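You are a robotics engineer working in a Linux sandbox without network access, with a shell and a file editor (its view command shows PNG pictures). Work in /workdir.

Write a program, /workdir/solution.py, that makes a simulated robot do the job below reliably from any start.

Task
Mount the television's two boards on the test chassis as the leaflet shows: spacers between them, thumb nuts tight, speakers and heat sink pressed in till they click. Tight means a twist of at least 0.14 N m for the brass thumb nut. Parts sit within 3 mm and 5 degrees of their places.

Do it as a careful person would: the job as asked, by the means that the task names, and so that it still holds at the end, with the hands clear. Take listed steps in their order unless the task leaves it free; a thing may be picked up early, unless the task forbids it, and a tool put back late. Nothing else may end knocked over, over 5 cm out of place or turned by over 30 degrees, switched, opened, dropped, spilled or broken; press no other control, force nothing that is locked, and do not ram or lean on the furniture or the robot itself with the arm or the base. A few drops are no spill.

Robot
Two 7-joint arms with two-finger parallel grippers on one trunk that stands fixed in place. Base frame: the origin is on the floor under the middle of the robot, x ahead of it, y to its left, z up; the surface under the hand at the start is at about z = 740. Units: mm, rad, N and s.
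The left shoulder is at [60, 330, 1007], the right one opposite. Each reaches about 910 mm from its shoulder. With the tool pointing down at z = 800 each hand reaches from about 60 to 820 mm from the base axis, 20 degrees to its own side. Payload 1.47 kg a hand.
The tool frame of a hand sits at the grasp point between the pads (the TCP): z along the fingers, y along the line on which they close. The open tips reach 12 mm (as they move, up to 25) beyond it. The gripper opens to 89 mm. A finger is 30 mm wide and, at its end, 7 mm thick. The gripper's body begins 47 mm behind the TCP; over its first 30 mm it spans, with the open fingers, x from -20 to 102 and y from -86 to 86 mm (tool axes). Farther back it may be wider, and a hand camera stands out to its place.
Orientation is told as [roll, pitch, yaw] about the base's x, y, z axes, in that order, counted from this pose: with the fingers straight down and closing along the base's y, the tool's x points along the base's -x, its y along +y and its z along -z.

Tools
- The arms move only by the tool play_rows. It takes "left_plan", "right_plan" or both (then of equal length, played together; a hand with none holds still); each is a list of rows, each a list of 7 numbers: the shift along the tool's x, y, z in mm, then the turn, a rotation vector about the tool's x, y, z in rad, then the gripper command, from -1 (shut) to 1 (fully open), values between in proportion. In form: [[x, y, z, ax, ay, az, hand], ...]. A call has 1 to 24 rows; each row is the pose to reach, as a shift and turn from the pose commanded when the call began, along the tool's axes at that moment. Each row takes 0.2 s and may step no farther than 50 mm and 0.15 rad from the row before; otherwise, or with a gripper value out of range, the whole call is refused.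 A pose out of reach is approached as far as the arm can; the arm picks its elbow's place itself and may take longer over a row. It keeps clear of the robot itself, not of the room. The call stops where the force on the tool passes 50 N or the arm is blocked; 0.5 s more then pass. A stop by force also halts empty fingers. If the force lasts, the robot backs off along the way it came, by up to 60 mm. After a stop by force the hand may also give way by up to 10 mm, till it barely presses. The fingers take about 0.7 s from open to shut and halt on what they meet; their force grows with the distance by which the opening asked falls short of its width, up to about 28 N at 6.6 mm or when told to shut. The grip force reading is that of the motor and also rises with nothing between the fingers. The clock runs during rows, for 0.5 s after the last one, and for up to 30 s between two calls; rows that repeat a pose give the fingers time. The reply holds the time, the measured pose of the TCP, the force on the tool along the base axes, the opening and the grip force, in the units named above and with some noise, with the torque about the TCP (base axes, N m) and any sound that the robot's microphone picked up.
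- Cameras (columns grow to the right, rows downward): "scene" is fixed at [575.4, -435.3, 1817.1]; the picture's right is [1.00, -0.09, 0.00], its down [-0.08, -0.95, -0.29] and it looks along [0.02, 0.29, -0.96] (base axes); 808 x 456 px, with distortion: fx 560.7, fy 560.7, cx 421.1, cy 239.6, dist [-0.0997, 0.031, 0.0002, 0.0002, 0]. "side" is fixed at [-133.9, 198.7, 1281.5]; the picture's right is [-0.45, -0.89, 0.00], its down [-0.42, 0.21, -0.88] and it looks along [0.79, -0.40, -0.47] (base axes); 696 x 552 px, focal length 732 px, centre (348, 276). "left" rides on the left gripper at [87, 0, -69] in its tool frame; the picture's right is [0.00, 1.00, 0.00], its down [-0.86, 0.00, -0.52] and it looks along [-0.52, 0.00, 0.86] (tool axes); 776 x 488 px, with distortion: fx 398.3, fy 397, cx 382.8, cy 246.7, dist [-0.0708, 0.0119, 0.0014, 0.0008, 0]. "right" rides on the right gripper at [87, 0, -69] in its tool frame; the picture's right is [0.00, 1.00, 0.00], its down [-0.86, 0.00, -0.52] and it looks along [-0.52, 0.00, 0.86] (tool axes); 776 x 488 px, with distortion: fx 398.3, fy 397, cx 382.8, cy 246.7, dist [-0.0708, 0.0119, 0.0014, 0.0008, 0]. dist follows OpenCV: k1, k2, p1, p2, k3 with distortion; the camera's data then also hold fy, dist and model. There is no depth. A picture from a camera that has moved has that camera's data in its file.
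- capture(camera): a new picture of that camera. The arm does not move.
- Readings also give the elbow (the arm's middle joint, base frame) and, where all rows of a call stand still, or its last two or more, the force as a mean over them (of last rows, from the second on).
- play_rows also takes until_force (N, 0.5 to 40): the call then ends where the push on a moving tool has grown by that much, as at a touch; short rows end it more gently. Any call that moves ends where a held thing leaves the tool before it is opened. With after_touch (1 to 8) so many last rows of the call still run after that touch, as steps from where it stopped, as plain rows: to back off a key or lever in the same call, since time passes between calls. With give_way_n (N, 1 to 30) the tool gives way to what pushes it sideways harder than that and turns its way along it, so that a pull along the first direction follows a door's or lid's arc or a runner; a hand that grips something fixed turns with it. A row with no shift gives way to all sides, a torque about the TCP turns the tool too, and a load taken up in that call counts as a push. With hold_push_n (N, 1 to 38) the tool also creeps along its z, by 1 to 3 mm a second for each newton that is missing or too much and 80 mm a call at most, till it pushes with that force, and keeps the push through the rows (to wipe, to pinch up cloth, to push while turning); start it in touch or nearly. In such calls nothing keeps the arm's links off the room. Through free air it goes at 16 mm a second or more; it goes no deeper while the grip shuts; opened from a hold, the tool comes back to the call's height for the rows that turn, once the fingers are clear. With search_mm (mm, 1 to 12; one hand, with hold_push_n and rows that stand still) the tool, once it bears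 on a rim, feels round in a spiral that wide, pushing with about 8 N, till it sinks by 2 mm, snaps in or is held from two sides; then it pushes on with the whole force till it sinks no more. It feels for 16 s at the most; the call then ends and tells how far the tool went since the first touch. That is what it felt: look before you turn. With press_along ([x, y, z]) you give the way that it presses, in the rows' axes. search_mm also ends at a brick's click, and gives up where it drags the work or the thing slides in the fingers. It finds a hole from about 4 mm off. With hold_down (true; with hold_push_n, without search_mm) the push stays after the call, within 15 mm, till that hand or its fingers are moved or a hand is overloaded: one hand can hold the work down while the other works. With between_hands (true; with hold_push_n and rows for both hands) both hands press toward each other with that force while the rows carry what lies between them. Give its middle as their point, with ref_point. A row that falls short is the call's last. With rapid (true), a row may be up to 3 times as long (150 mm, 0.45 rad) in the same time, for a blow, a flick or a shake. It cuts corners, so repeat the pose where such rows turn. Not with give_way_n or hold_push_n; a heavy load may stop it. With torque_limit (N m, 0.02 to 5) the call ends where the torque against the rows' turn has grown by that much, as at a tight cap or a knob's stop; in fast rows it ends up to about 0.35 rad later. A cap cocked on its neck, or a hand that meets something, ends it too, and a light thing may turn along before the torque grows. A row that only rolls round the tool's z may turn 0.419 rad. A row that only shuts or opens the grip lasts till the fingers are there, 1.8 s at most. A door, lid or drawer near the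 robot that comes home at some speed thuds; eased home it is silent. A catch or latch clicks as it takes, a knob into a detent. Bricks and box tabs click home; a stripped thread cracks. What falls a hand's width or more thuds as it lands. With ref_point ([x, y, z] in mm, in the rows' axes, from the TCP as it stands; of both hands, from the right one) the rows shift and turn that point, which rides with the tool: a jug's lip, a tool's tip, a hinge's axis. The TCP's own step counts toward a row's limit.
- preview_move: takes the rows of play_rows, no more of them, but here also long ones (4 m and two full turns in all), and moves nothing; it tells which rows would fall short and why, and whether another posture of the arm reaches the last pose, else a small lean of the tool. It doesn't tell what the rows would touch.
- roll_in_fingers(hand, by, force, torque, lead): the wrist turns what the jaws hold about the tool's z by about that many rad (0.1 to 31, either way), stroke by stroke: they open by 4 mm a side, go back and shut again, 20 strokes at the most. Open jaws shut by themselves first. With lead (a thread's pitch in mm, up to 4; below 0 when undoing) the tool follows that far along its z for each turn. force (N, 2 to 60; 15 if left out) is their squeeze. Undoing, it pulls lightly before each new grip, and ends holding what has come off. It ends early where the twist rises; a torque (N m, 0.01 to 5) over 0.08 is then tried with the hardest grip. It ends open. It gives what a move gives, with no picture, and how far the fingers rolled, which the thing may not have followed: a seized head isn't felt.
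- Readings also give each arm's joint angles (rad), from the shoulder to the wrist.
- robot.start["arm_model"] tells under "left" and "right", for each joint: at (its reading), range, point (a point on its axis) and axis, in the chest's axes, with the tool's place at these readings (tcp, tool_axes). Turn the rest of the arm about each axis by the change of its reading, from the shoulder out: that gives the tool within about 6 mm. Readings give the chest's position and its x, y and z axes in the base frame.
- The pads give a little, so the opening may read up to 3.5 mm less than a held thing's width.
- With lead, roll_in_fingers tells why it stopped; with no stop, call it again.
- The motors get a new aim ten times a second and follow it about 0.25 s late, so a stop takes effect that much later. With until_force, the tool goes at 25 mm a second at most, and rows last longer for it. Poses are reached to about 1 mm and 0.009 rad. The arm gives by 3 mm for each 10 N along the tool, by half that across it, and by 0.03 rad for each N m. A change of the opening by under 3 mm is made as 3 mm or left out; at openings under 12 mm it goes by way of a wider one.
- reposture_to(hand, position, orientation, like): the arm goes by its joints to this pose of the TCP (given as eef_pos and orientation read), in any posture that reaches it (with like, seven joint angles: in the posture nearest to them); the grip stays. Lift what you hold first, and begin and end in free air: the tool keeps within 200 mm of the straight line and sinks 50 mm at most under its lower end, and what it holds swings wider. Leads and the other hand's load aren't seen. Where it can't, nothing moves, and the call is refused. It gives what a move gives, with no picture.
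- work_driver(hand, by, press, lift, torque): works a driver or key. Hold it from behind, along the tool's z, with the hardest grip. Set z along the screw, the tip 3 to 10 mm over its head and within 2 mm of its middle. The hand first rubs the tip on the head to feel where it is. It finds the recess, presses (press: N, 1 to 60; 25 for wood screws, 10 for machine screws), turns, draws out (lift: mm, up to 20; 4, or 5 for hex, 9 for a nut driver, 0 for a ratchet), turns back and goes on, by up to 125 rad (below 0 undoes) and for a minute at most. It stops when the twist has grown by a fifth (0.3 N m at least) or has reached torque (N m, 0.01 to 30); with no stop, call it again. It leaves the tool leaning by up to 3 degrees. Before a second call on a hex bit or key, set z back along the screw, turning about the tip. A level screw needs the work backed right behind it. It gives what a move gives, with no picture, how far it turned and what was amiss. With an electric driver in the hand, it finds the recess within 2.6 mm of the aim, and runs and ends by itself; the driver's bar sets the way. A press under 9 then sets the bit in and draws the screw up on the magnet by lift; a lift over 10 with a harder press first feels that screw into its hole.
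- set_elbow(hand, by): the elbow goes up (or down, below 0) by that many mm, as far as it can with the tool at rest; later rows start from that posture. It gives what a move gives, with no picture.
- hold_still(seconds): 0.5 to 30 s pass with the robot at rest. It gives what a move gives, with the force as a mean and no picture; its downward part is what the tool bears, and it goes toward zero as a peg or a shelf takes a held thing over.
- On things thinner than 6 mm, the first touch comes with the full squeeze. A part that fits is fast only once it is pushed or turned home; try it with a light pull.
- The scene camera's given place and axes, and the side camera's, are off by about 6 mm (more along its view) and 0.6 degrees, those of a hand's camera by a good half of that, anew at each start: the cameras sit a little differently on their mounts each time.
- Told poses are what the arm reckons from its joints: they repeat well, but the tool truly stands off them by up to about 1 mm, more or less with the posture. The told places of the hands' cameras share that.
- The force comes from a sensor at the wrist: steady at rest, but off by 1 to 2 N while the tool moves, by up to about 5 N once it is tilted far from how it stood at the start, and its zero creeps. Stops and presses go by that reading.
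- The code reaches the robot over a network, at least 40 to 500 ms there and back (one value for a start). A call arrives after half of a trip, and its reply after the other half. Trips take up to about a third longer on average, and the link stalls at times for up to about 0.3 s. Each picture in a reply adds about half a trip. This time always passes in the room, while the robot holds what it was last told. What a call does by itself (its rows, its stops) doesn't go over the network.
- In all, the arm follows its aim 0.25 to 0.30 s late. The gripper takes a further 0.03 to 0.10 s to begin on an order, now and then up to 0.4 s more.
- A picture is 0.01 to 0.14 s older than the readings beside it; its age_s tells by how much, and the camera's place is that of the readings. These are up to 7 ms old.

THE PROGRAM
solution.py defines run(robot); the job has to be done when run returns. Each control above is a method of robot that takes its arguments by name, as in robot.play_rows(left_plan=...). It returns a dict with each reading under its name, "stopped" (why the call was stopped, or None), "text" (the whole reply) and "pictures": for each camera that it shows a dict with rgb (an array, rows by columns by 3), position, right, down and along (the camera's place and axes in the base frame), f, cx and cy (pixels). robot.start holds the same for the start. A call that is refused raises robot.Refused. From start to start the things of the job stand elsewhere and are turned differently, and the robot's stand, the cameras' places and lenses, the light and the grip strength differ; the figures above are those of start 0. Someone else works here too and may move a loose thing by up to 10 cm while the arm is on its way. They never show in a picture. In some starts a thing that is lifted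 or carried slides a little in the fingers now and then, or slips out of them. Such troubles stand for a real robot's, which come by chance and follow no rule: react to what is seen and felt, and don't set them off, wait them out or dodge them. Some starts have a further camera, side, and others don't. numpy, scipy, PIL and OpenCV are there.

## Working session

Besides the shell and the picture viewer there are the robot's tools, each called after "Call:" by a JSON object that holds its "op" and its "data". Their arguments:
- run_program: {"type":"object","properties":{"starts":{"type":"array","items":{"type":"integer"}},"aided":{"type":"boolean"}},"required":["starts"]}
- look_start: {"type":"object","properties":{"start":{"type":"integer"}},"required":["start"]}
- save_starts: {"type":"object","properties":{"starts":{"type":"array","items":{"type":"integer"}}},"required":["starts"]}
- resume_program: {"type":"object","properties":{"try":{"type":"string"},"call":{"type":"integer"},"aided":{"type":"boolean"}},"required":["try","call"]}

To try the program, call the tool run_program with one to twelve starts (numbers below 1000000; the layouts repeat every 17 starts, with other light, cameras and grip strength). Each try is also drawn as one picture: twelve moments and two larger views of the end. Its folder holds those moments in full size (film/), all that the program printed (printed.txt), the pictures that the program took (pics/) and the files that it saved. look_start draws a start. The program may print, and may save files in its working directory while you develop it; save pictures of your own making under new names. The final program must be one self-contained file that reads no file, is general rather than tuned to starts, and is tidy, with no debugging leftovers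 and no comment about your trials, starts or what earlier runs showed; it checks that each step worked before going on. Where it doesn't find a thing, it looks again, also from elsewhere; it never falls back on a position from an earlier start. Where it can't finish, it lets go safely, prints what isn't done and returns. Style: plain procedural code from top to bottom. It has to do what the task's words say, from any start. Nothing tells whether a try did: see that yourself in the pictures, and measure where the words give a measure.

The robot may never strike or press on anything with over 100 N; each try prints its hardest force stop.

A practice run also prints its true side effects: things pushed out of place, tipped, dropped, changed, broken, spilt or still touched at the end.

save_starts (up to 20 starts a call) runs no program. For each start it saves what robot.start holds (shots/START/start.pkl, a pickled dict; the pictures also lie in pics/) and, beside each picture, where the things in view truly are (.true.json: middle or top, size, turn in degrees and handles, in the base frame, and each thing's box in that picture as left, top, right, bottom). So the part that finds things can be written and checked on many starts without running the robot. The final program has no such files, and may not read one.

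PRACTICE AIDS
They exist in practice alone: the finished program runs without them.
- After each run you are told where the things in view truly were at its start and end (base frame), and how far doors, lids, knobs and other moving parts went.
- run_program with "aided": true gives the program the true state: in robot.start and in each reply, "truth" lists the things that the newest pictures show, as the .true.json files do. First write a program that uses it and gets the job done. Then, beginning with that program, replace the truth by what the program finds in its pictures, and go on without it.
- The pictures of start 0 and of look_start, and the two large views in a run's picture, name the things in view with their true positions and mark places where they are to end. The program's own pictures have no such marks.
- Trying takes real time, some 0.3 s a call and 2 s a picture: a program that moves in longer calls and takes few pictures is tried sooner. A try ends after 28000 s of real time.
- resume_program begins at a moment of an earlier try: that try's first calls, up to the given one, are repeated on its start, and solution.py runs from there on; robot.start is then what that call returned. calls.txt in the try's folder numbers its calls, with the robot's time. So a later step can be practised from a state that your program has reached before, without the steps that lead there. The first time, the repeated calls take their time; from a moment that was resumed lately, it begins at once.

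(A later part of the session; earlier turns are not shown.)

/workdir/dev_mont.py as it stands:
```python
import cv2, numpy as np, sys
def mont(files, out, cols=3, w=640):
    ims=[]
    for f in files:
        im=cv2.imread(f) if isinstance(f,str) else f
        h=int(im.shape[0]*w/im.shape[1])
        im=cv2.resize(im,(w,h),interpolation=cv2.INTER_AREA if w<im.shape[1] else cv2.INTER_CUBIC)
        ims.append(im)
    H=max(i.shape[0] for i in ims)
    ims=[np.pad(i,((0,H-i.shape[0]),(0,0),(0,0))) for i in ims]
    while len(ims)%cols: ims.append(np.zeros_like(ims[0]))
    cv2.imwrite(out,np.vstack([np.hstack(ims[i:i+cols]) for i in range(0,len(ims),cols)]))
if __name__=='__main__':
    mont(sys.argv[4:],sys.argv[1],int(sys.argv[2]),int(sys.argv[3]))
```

View /workdir/v/scenes_a.png

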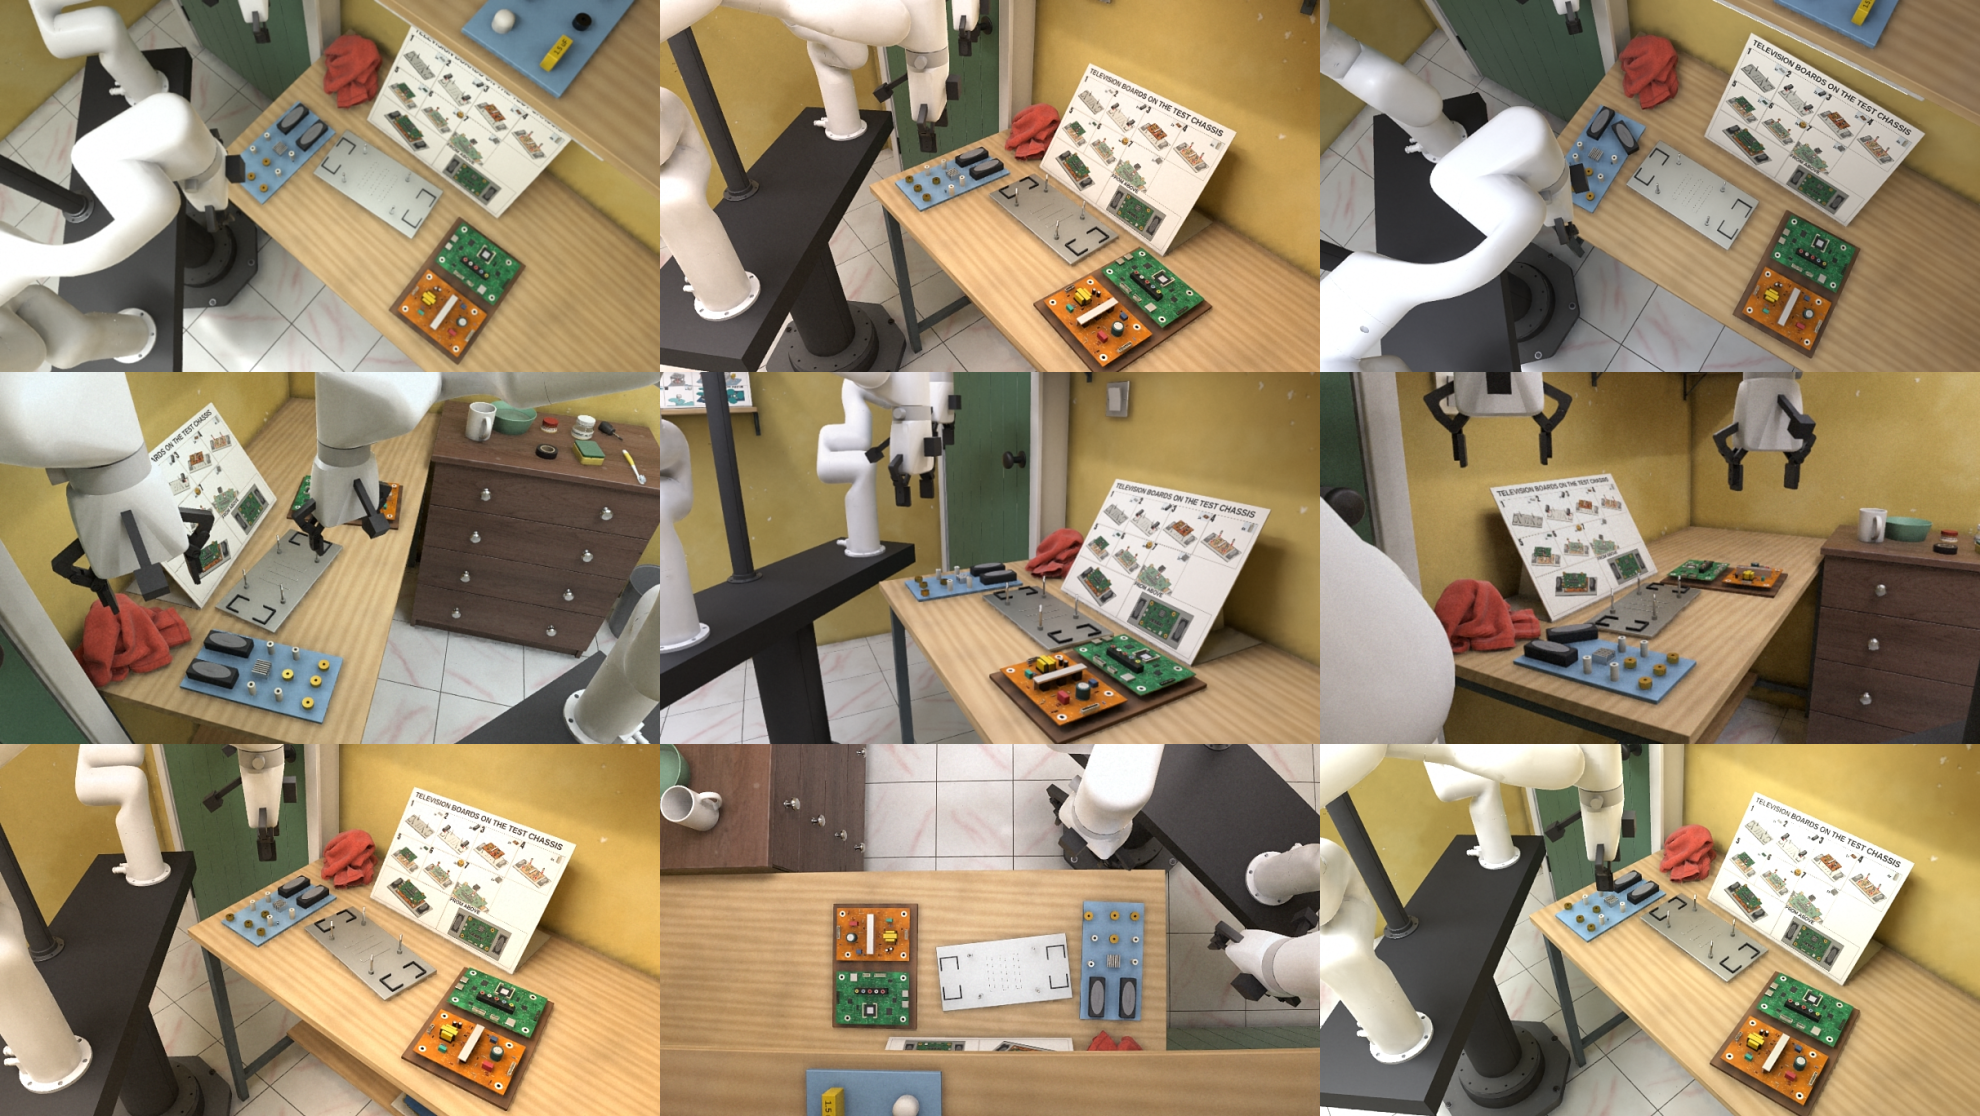

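View /workdir/v/scenes_b.png

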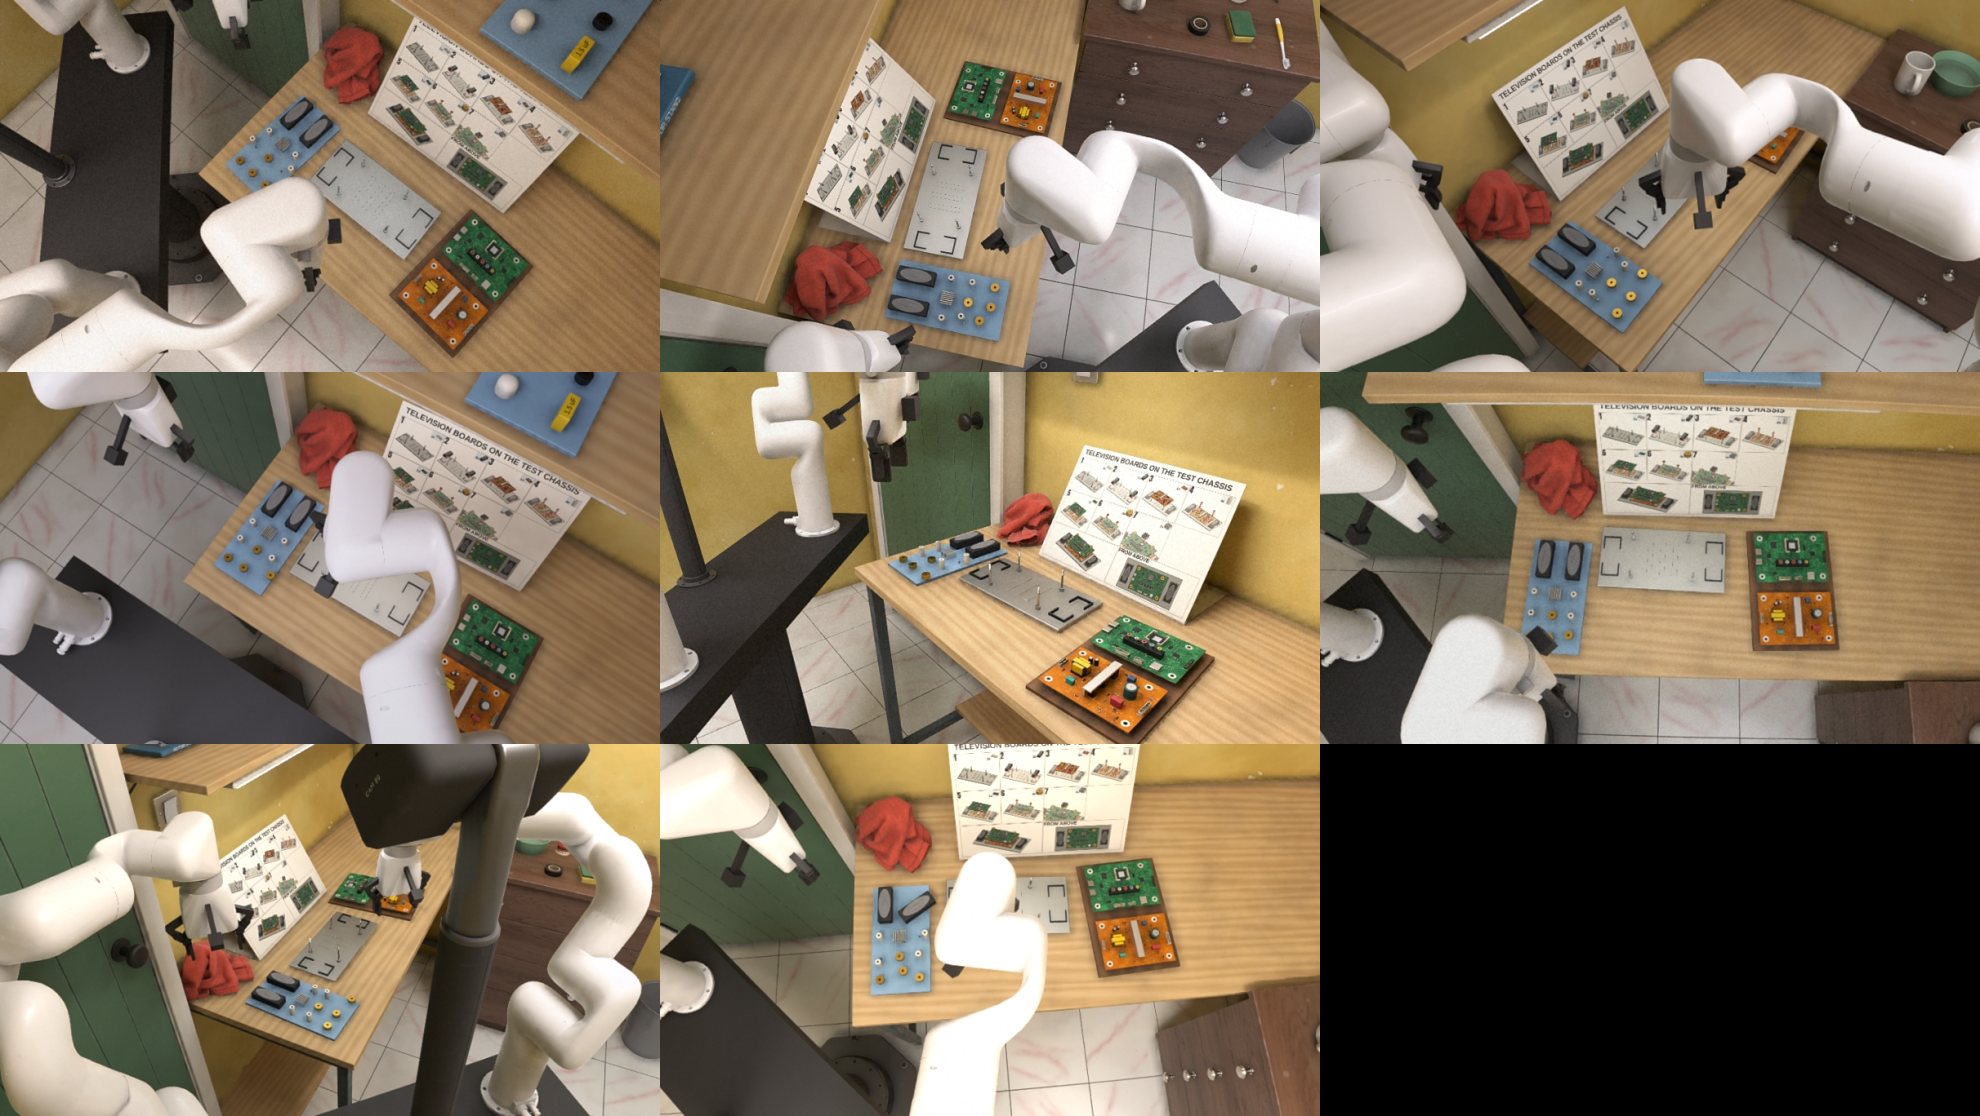

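```bash
cd /workdir; cat > devlib.py <<'E'
import numpy as np, cv2, pickle
from scipy.spatial.transform import Rotation as Rot
R0=np.diag([-1.,1,-1])
def Rz(a): return Rot.from_rotvec([0,0,a]).as_matrix()
def Ry(a): return Rot.from_rotvec([0,a,0]).as_matrix()
def Rx(a): return Rot.from_rotvec([a,0,0]).as_matrix()
def rpy2R(o): return Rot.from_euler('xyz',o).as_matrix()@R0
def R2rpy(R): return Rot.from_matrix(R@R0.T).as_euler('xyz')
def camK(p):
    K=np.array([[p['f'],0,p['cx']],[0,p.get('fy',p['f']),p['cy']],[0,0,1.]])
    return K,np.array(p.get('dist',[0,0,0,0,0]),float)
def camR(p): return np.array([p['right'],p['down'],p['along']],float)
def project(p,P):
    K,d=camK(p); Q=(np.asarray(P,float).reshape(-1,3)-p['position'])@camR(p).T
    return cv2.projectPoints(Q,np.zeros(3),np.zeros(3),K,d)[0].reshape(-1,2)
def rays(p,uv):
    K,d=camK(p)
    n=cv2.undistortPointsIter(np.asarray(uv,float).reshape(-1,1,2),K,d,None,None,(3,30,1e-6)).reshape(-1,2)
    return np.c_[n,np.ones(len(n))]@camR(p)
def onplane(p,uv,z):
    r=rays(p,uv); o=np.asarray(p['position'],float)
    return o+r*((z-o[2])/r[:,2:3])
def triang(ps,uvs):
    A=np.zeros((3,3));b=np.zeros(3)
    for p,uv in zip(ps,uvs):
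        r=rays(p,uv)[0]; r/=np.linalg.norm(r); M=np.eye(3)-np.outer(r,r); A+=M; b+=M@p['position']
    return np.linalg.solve(A,b)
def pose(r,h): return np.array(r[h+'_eef_pos'],float),rpy2R(r[h+'_orientation'])
def goto(robot,st,h,p,R,g=1.0,step=40,**kw):
    for _ in range(6):
        p0,Ra=pose(st,h)
        d=Ra.T@(np.asarray(p,float)-p0); w=Rot.from_matrix(Ra.T@R).as_rotvec()
        n=max(1,int(np.ceil(max(np.linalg.norm(d)/step,np.linalg.norm(w)/0.14))))
        m=min(n,24)
        rows=[[*(d*(i+1)/n),*(w*(i+1)/n),g] for i in range(m)]
        rows=[[float(x) for x in r] for r in rows]
        st=robot.play_rows(**{h+'_plan':rows},**kw)
        if n<=24 or st['stopped']: break
    return st
CAM=np.array([87.,0,-69])
def look_pose(target,dist,R):
    al=R@np.array([-0.5185,0,0.855])
    return np.asarray(target,float)-al*dist-R@CAM
E
python3 - <<'E'
from devlib import *
d=pickle.load(open('shots/12/start.pkl','rb'))
from dev_mont import mont
mont([f'shots/12/pics/000_{c}.png' for c in ('scene','side','left','right')],'v/a.png',2,808)
E
```

```text
(no output)
```

View /workdir/v/a.png

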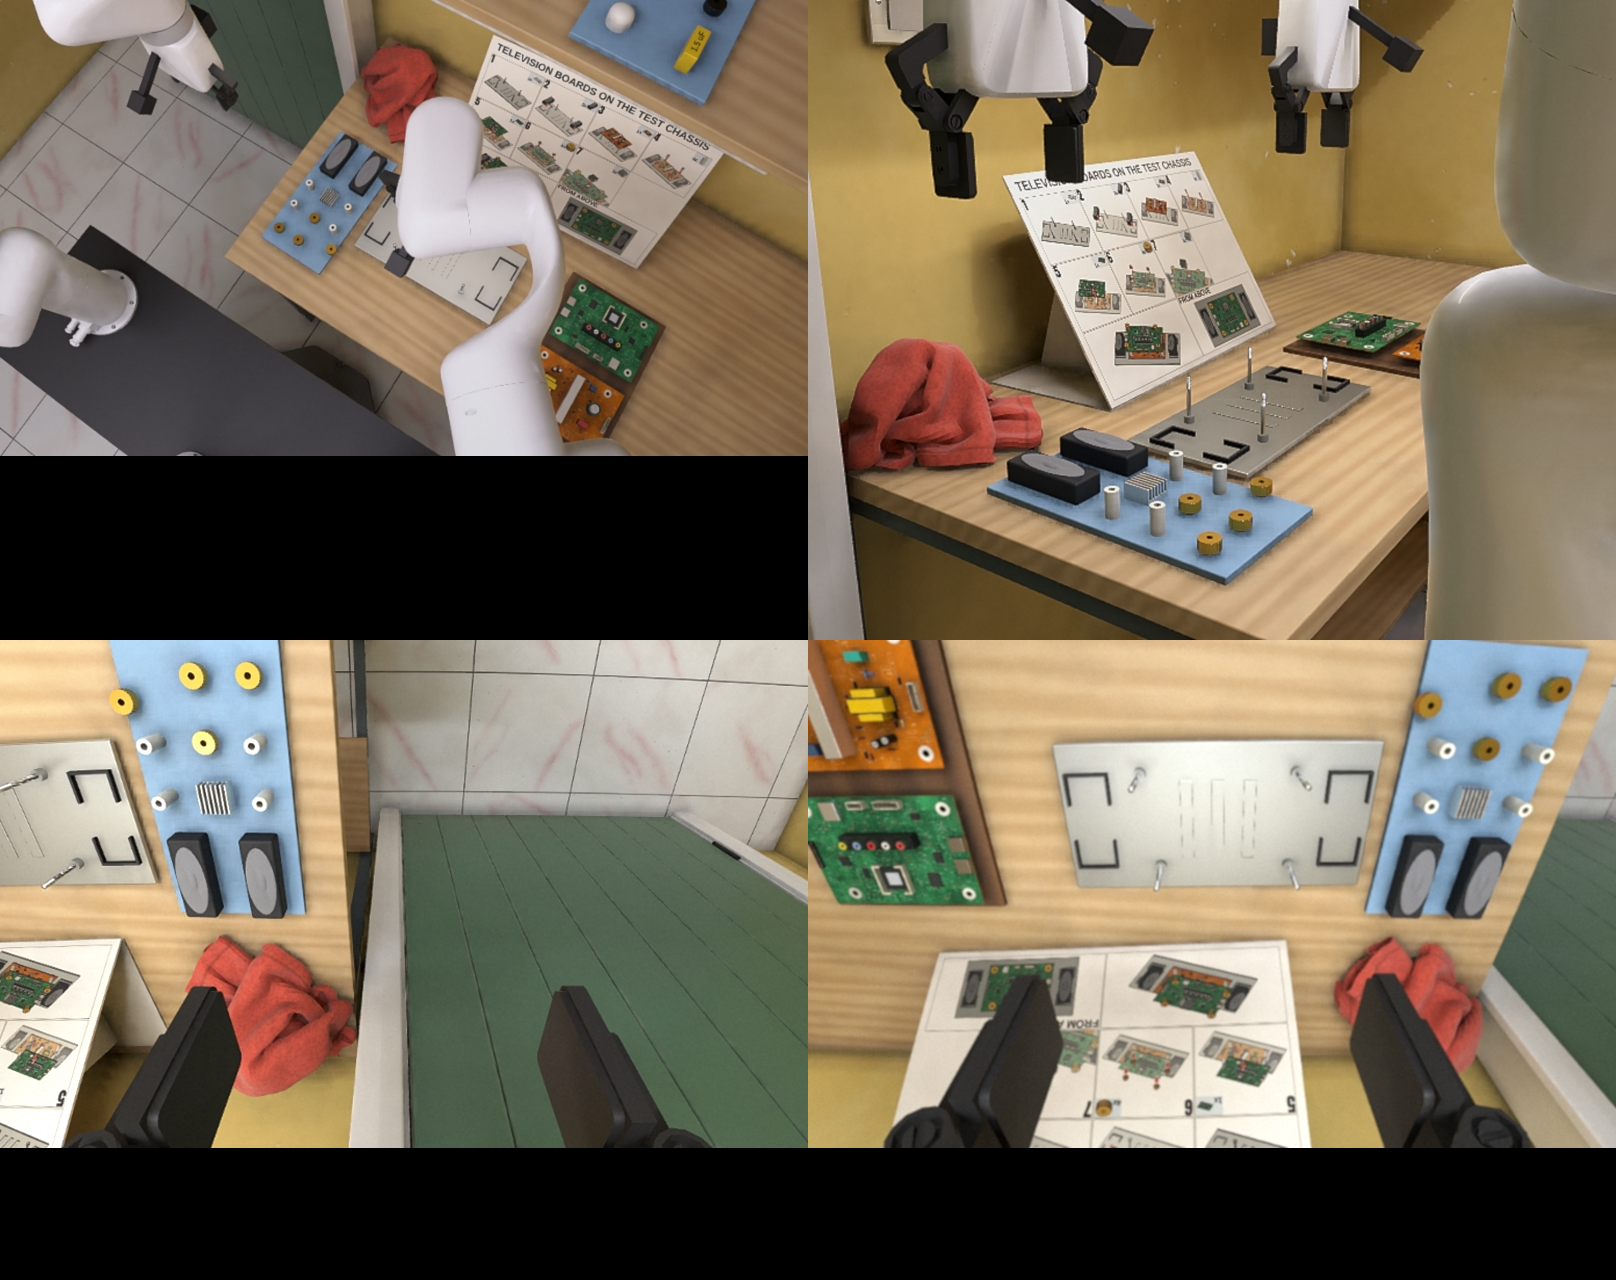

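```bash
cd /workdir; python3 - <<'E'
from devlib import *
d=pickle.load(open('shots/12/start.pkl','rb'))
P=d['pictures']
k=696/808
print(P['side']['rgb'].shape)
print('TL',triang([P['scene'],P['side']],[(493,36),((1003-808)*k,176*k)]))
print('TR',triang([P['scene'],P['side']],[(723,152),((1195-808)*k,151*k)]))
print('BR',triang([P['scene'],P['side']],[(638,268),((1276-808)*k,327*k)]))
print('BL',onplane(P['side'],[((1111-808)*k,408*k)],740))
E
cat > solution.py <<'E'
import sys; sys.path.insert(0,'/workdir')
from devlib import *
def run(robot):
    st=robot.start
    shots=[]
    def cap(h):
        r=robot.capture(camera=h); shots.append(r['pictures'][h]); return r
    h='right'
    BL=np.array([600,30,740.]); BR=np.array([600,-350,740.]); up=np.array([150,0,250.])
    R=Ry(-0.45)@R0
    st=goto(robot,st,h,look_pose((BL+BR)/2+up/2,330,R),R); print(st['text']); print(list(st['pictures']))
    cap(h)
    for v in (0.75,0.45,0.15):
        for u in (0.25,0.75):
            st=goto(robot,st,h,look_pose(BL+(BR-BL)*u+up*v,190,R),R)
            print(st['stopped'],st['right_eef_pos'])
            cap(h)
    pickle.dump(shots,open('shots.pkl','wb'))
E
```

```text
(552, 696, 3)
TL [ 777.9937781   -70.42663851 1003.81374415]
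TR [ 790.15439    -483.9438264  1003.11378823]
BR [ 653.67809261 -498.27004331  740.06133802]
BL [[640.32443706 -87.74704673 740.        ]]
```

```bash
cd /workdir; cat > solution.py <<'E'
import sys; sys.path.insert(0,'/workdir')
from devlib import *
def run(robot):
    st=robot.start
    shots=[]
    def cap(h):
        r=robot.capture(camera=h); shots.append(r['pictures'][h]); return r
    h='right'
    BL=np.array([645,-80,740.]); BR=np.array([650,-495,740.]); up=np.array([137,0,264.])
    R=Ry(-0.45)@R0
    st=goto(robot,st,h,look_pose((BL+BR)/2+up/2,330,R),R); print(st['text']); print(list(st['pictures']))
    cap(h)
    for v in (0.78,0.48,0.2):
        for u in (0.25,0.75):
            st=goto(robot,st,h,look_pose(BL+(BR-BL)*u+up*(v+0.08),185,R),R)
            print(st['stopped'],st['right_eef_pos'])
            cap(h)
    R=R0
    st=goto(robot,st,h,[480,-300,950],R)
    for t,dist in (([482,-163,750],260),([482,-60,750],170),([508,-497,762],190),([362,-495,762],190)):
        R=Ry(0.3)@R0
        st=goto(robot,st,h,look_pose(t,dist,R),R)
        print(st['stopped'],st['right_eef_pos'])
        cap(h)
    pickle.dump(shots,open('shots.pkl','wb'))
E
```

```text
(no output)
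```

Call:
{"op": "run_program", "data": {"starts": [12]}}

```text
start 12: the program ran to its end; ended at 27 s after 23 calls; force stops 0; side effects: none; picture: runs/002_start12/film.png
truly, at the start (base frame, mm): steel test chassis middle [482.0, -163.0, 771.0], turned -90.0 degrees; orange television supply board middle [362.0, -495.0, 771.0], turned -91.0 degrees; green television signal board middle [508.0, -497.0, 770.0], turned -91.0 degrees; white nylon spacer middle [460.0, 123.0, 761.0], turned -91.0 degrees; white nylon spacer middle [458.0, 31.0, 761.0], turned -91.0 degrees; white nylon spacer middle [410.0, 124.0, 761.0], turned -91.0 degrees; white nylon spacer middle [408.0, 32.0, 761.0], turned -91.0 degrees; brass thumb nut middle [409.0, 78.0, 754.0], turned -91.0 degrees; brass thumb nut middle [357.0, 125.0, 754.0], turned -91.0 degrees; brass thumb nut middle [356.0, 79.0, 754.0], turned -91.0 degrees; brass thumb nut middle [374.0, 15.0, 754.0], turned -70.0 degrees; finned heat sink middle [459.0, 77.0, 756.0], turned -91.0 degrees; black oblong speaker middle [542.0, 110.0, 759.0], turned -91.0 degrees; black oblong speaker middle [540.0, 40.0, 759.0], turned -91.0 degrees; pegged parts board middle [459.0, 77.0, 748.0], turned -91.0 degrees; white spinner cap middle [595.0, -264.0, 1378.0], turned -90.0 degrees
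truly, at the end (base frame, mm): steel test chassis middle [482.0, -163.0, 771.0], turned -90.0 degrees; orange television supply board middle [362.0, -495.0, 771.0], turned -91.0 degrees; green television signal board middle [508.0, -497.0, 770.0], turned -91.0 degrees; white nylon spacer middle [460.0, 123.0, 761.0], turned -91.0 degrees; white nylon spacer middle [458.0, 31.0, 761.0], turned -91.0 degrees; white nylon spacer middle [410.0, 124.0, 761.0], turned -91.0 degrees; white nylon spacer middle [408.0, 32.0, 761.0], turned -91.0 degrees; brass thumb nut middle [409.0, 78.0, 754.0], turned -91.0 degrees; brass thumb nut middle [357.0, 125.0, 754.0], turned -91.0 degrees; brass thumb nut middle [356.0, 79.0, 754.0], turned -91.0 degrees; brass thumb nut middle [374.0, 15.0, 754.0], turned -70.0 degrees; finned heat sink middle [459.0, 77.0, 756.0], turned -91.0 degrees; black oblong speaker middle [542.0, 110.0, 759.0], turned -91.0 degrees; black oblong speaker middle [540.0, 40.0, 759.0], turned -91.0 degrees; ribbed board rest middle [435.0, -496.0, 750.0], turned -91.0 degrees; pegged parts board middle [459.0, 77.0, 748.0], turned -91.0 degrees
truly, parts that move: light switch rocker turns from -7 (shut) to 7 (open) degrees: 7 at the start, 7 to 7 on the way, 7 at the end
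time_s: 1.7
left_eef_pos: [434.0, 242.0, 1058.3]
left_orientation: [0.0, 0.0, 0.0]
left_contact_force: [0.0, 0.1, -0.1]
left_torque: [-0.01, 0.0, 0.0]
left_finger_gap: 88.8
left_gripper_force: 0.0
left_joint angles: [1.182, -0.48, -0.757, 2.093, -0.328, 1.417, -2.606]
left_elbow: [55.1, 436.9, 1285.1]
right_eef_pos: [547.5, -288.3, 1027.5]
right_orientation: [0.0, -0.447, 0.0]
right_contact_force: [0.1, -0.1, -0.1]
right_torque: [0.02, -0.01, 0.03]
right_finger_gap: 88.8
right_gripper_force: 0.0
right_joint angles: [1.281, -0.557, -1.025, 2.255, -0.777, 0.864, -2.494]
right_elbow: [65.1, -468.9, 1270.0]
right joints allow a turn about the tool's z of: [6.109, -0.698]
chest position: [0.0, -0.1, 1006.8]
chest axes: [[1.0, 0.0, 0.0], [0.0, 1.0, 0.0], [0.0, 0.0, 1.0]]
[]
None [717.5, -183.1, 1044.8]
None [719.6, -391.4, 1043.9]
None [677.3, -185.0, 964.1]
None [678.0, -389.9, 964.0]
None [638.4, -184.2, 890.6]
None [639.1, -391.3, 889.6]
None [481.4, -163.9, 911.1]
None [504.2, -59.1, 823.2]
None [522.4, -497.2, 855.3]
None [378.7, -494.8, 854.5]
```

```bash
cd /workdir; ls -R runs/002_start12 | head -70; cat runs/002_start12/calls.txt | head -30
```

```text
runs/002_start12:
calls.txt
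film
film.png
pics
printed.txt
shots.pkl
solution.py

runs/002_start12/film:
00_0s.png
01_0s.png
02_6s.png
03_6s.png
04_11s.png
05_11s.png
06_18s.png
07_18s.png
08_25s.png
09_25s.png
10_27s.png
11_27s.png

runs/002_start12/pics:
000_left.json
000_left.png
000_right.json
000_right.png
000_scene.json
000_scene.png
000_side.json
000_side.png
002_right.json
002_right.png
004_right.json
004_right.png
007_right.json
007_right.png
009_right.json
009_right.png
012_right.json
012_right.png
014_right.json
014_right.png
016_right.json
016_right.png
020_right.json
020_right.png
022_right.json
022_right.png
025_right.json
025_right.png
027_right.json
027_right.png
1 1.7 s play_rows
2 1.9 s capture
3 3.8 s play_rows
4 4.0 s capture
5 6.0 s play_rows
6 6.2 s capture
7 8.9 s play_rows
8 9.1 s capture
9 11.1 s play_rows
10 11.3 s capture
11 13.4 s play_rows
12 13.6 s capture
13 15.6 s play_rows
14 15.8 s capture
15 18.4 s play_rows
16 19.9 s play_rows
17 20.1 s capture
18 21.7 s play_rows
19 21.8 s capture
20 24.8 s play_rows
21 25.0 s capture
22 26.6 s play_rows
23 26.8 s capture
```

```bash
cd /workdir; python3 - <<'E'
from devlib import *
sh=pickle.load(open('runs/002_start12/shots.pkl','rb'))
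ims=[cv2.rotate(s['rgb'][...,::-1],cv2.ROTATE_180) for s in sh]
from dev_mont import mont
mont([ims[i][60:488] for i in (1,2,3,4)],'v/a.png',2,1000)
mont([ims[i][60:488] for i in (5,6)],'v/b.png',1,1500)
mont([ims[i] for i in (7,8,9,10)],'v/c.png',2,1000)
E
```

```text
(no output)
```

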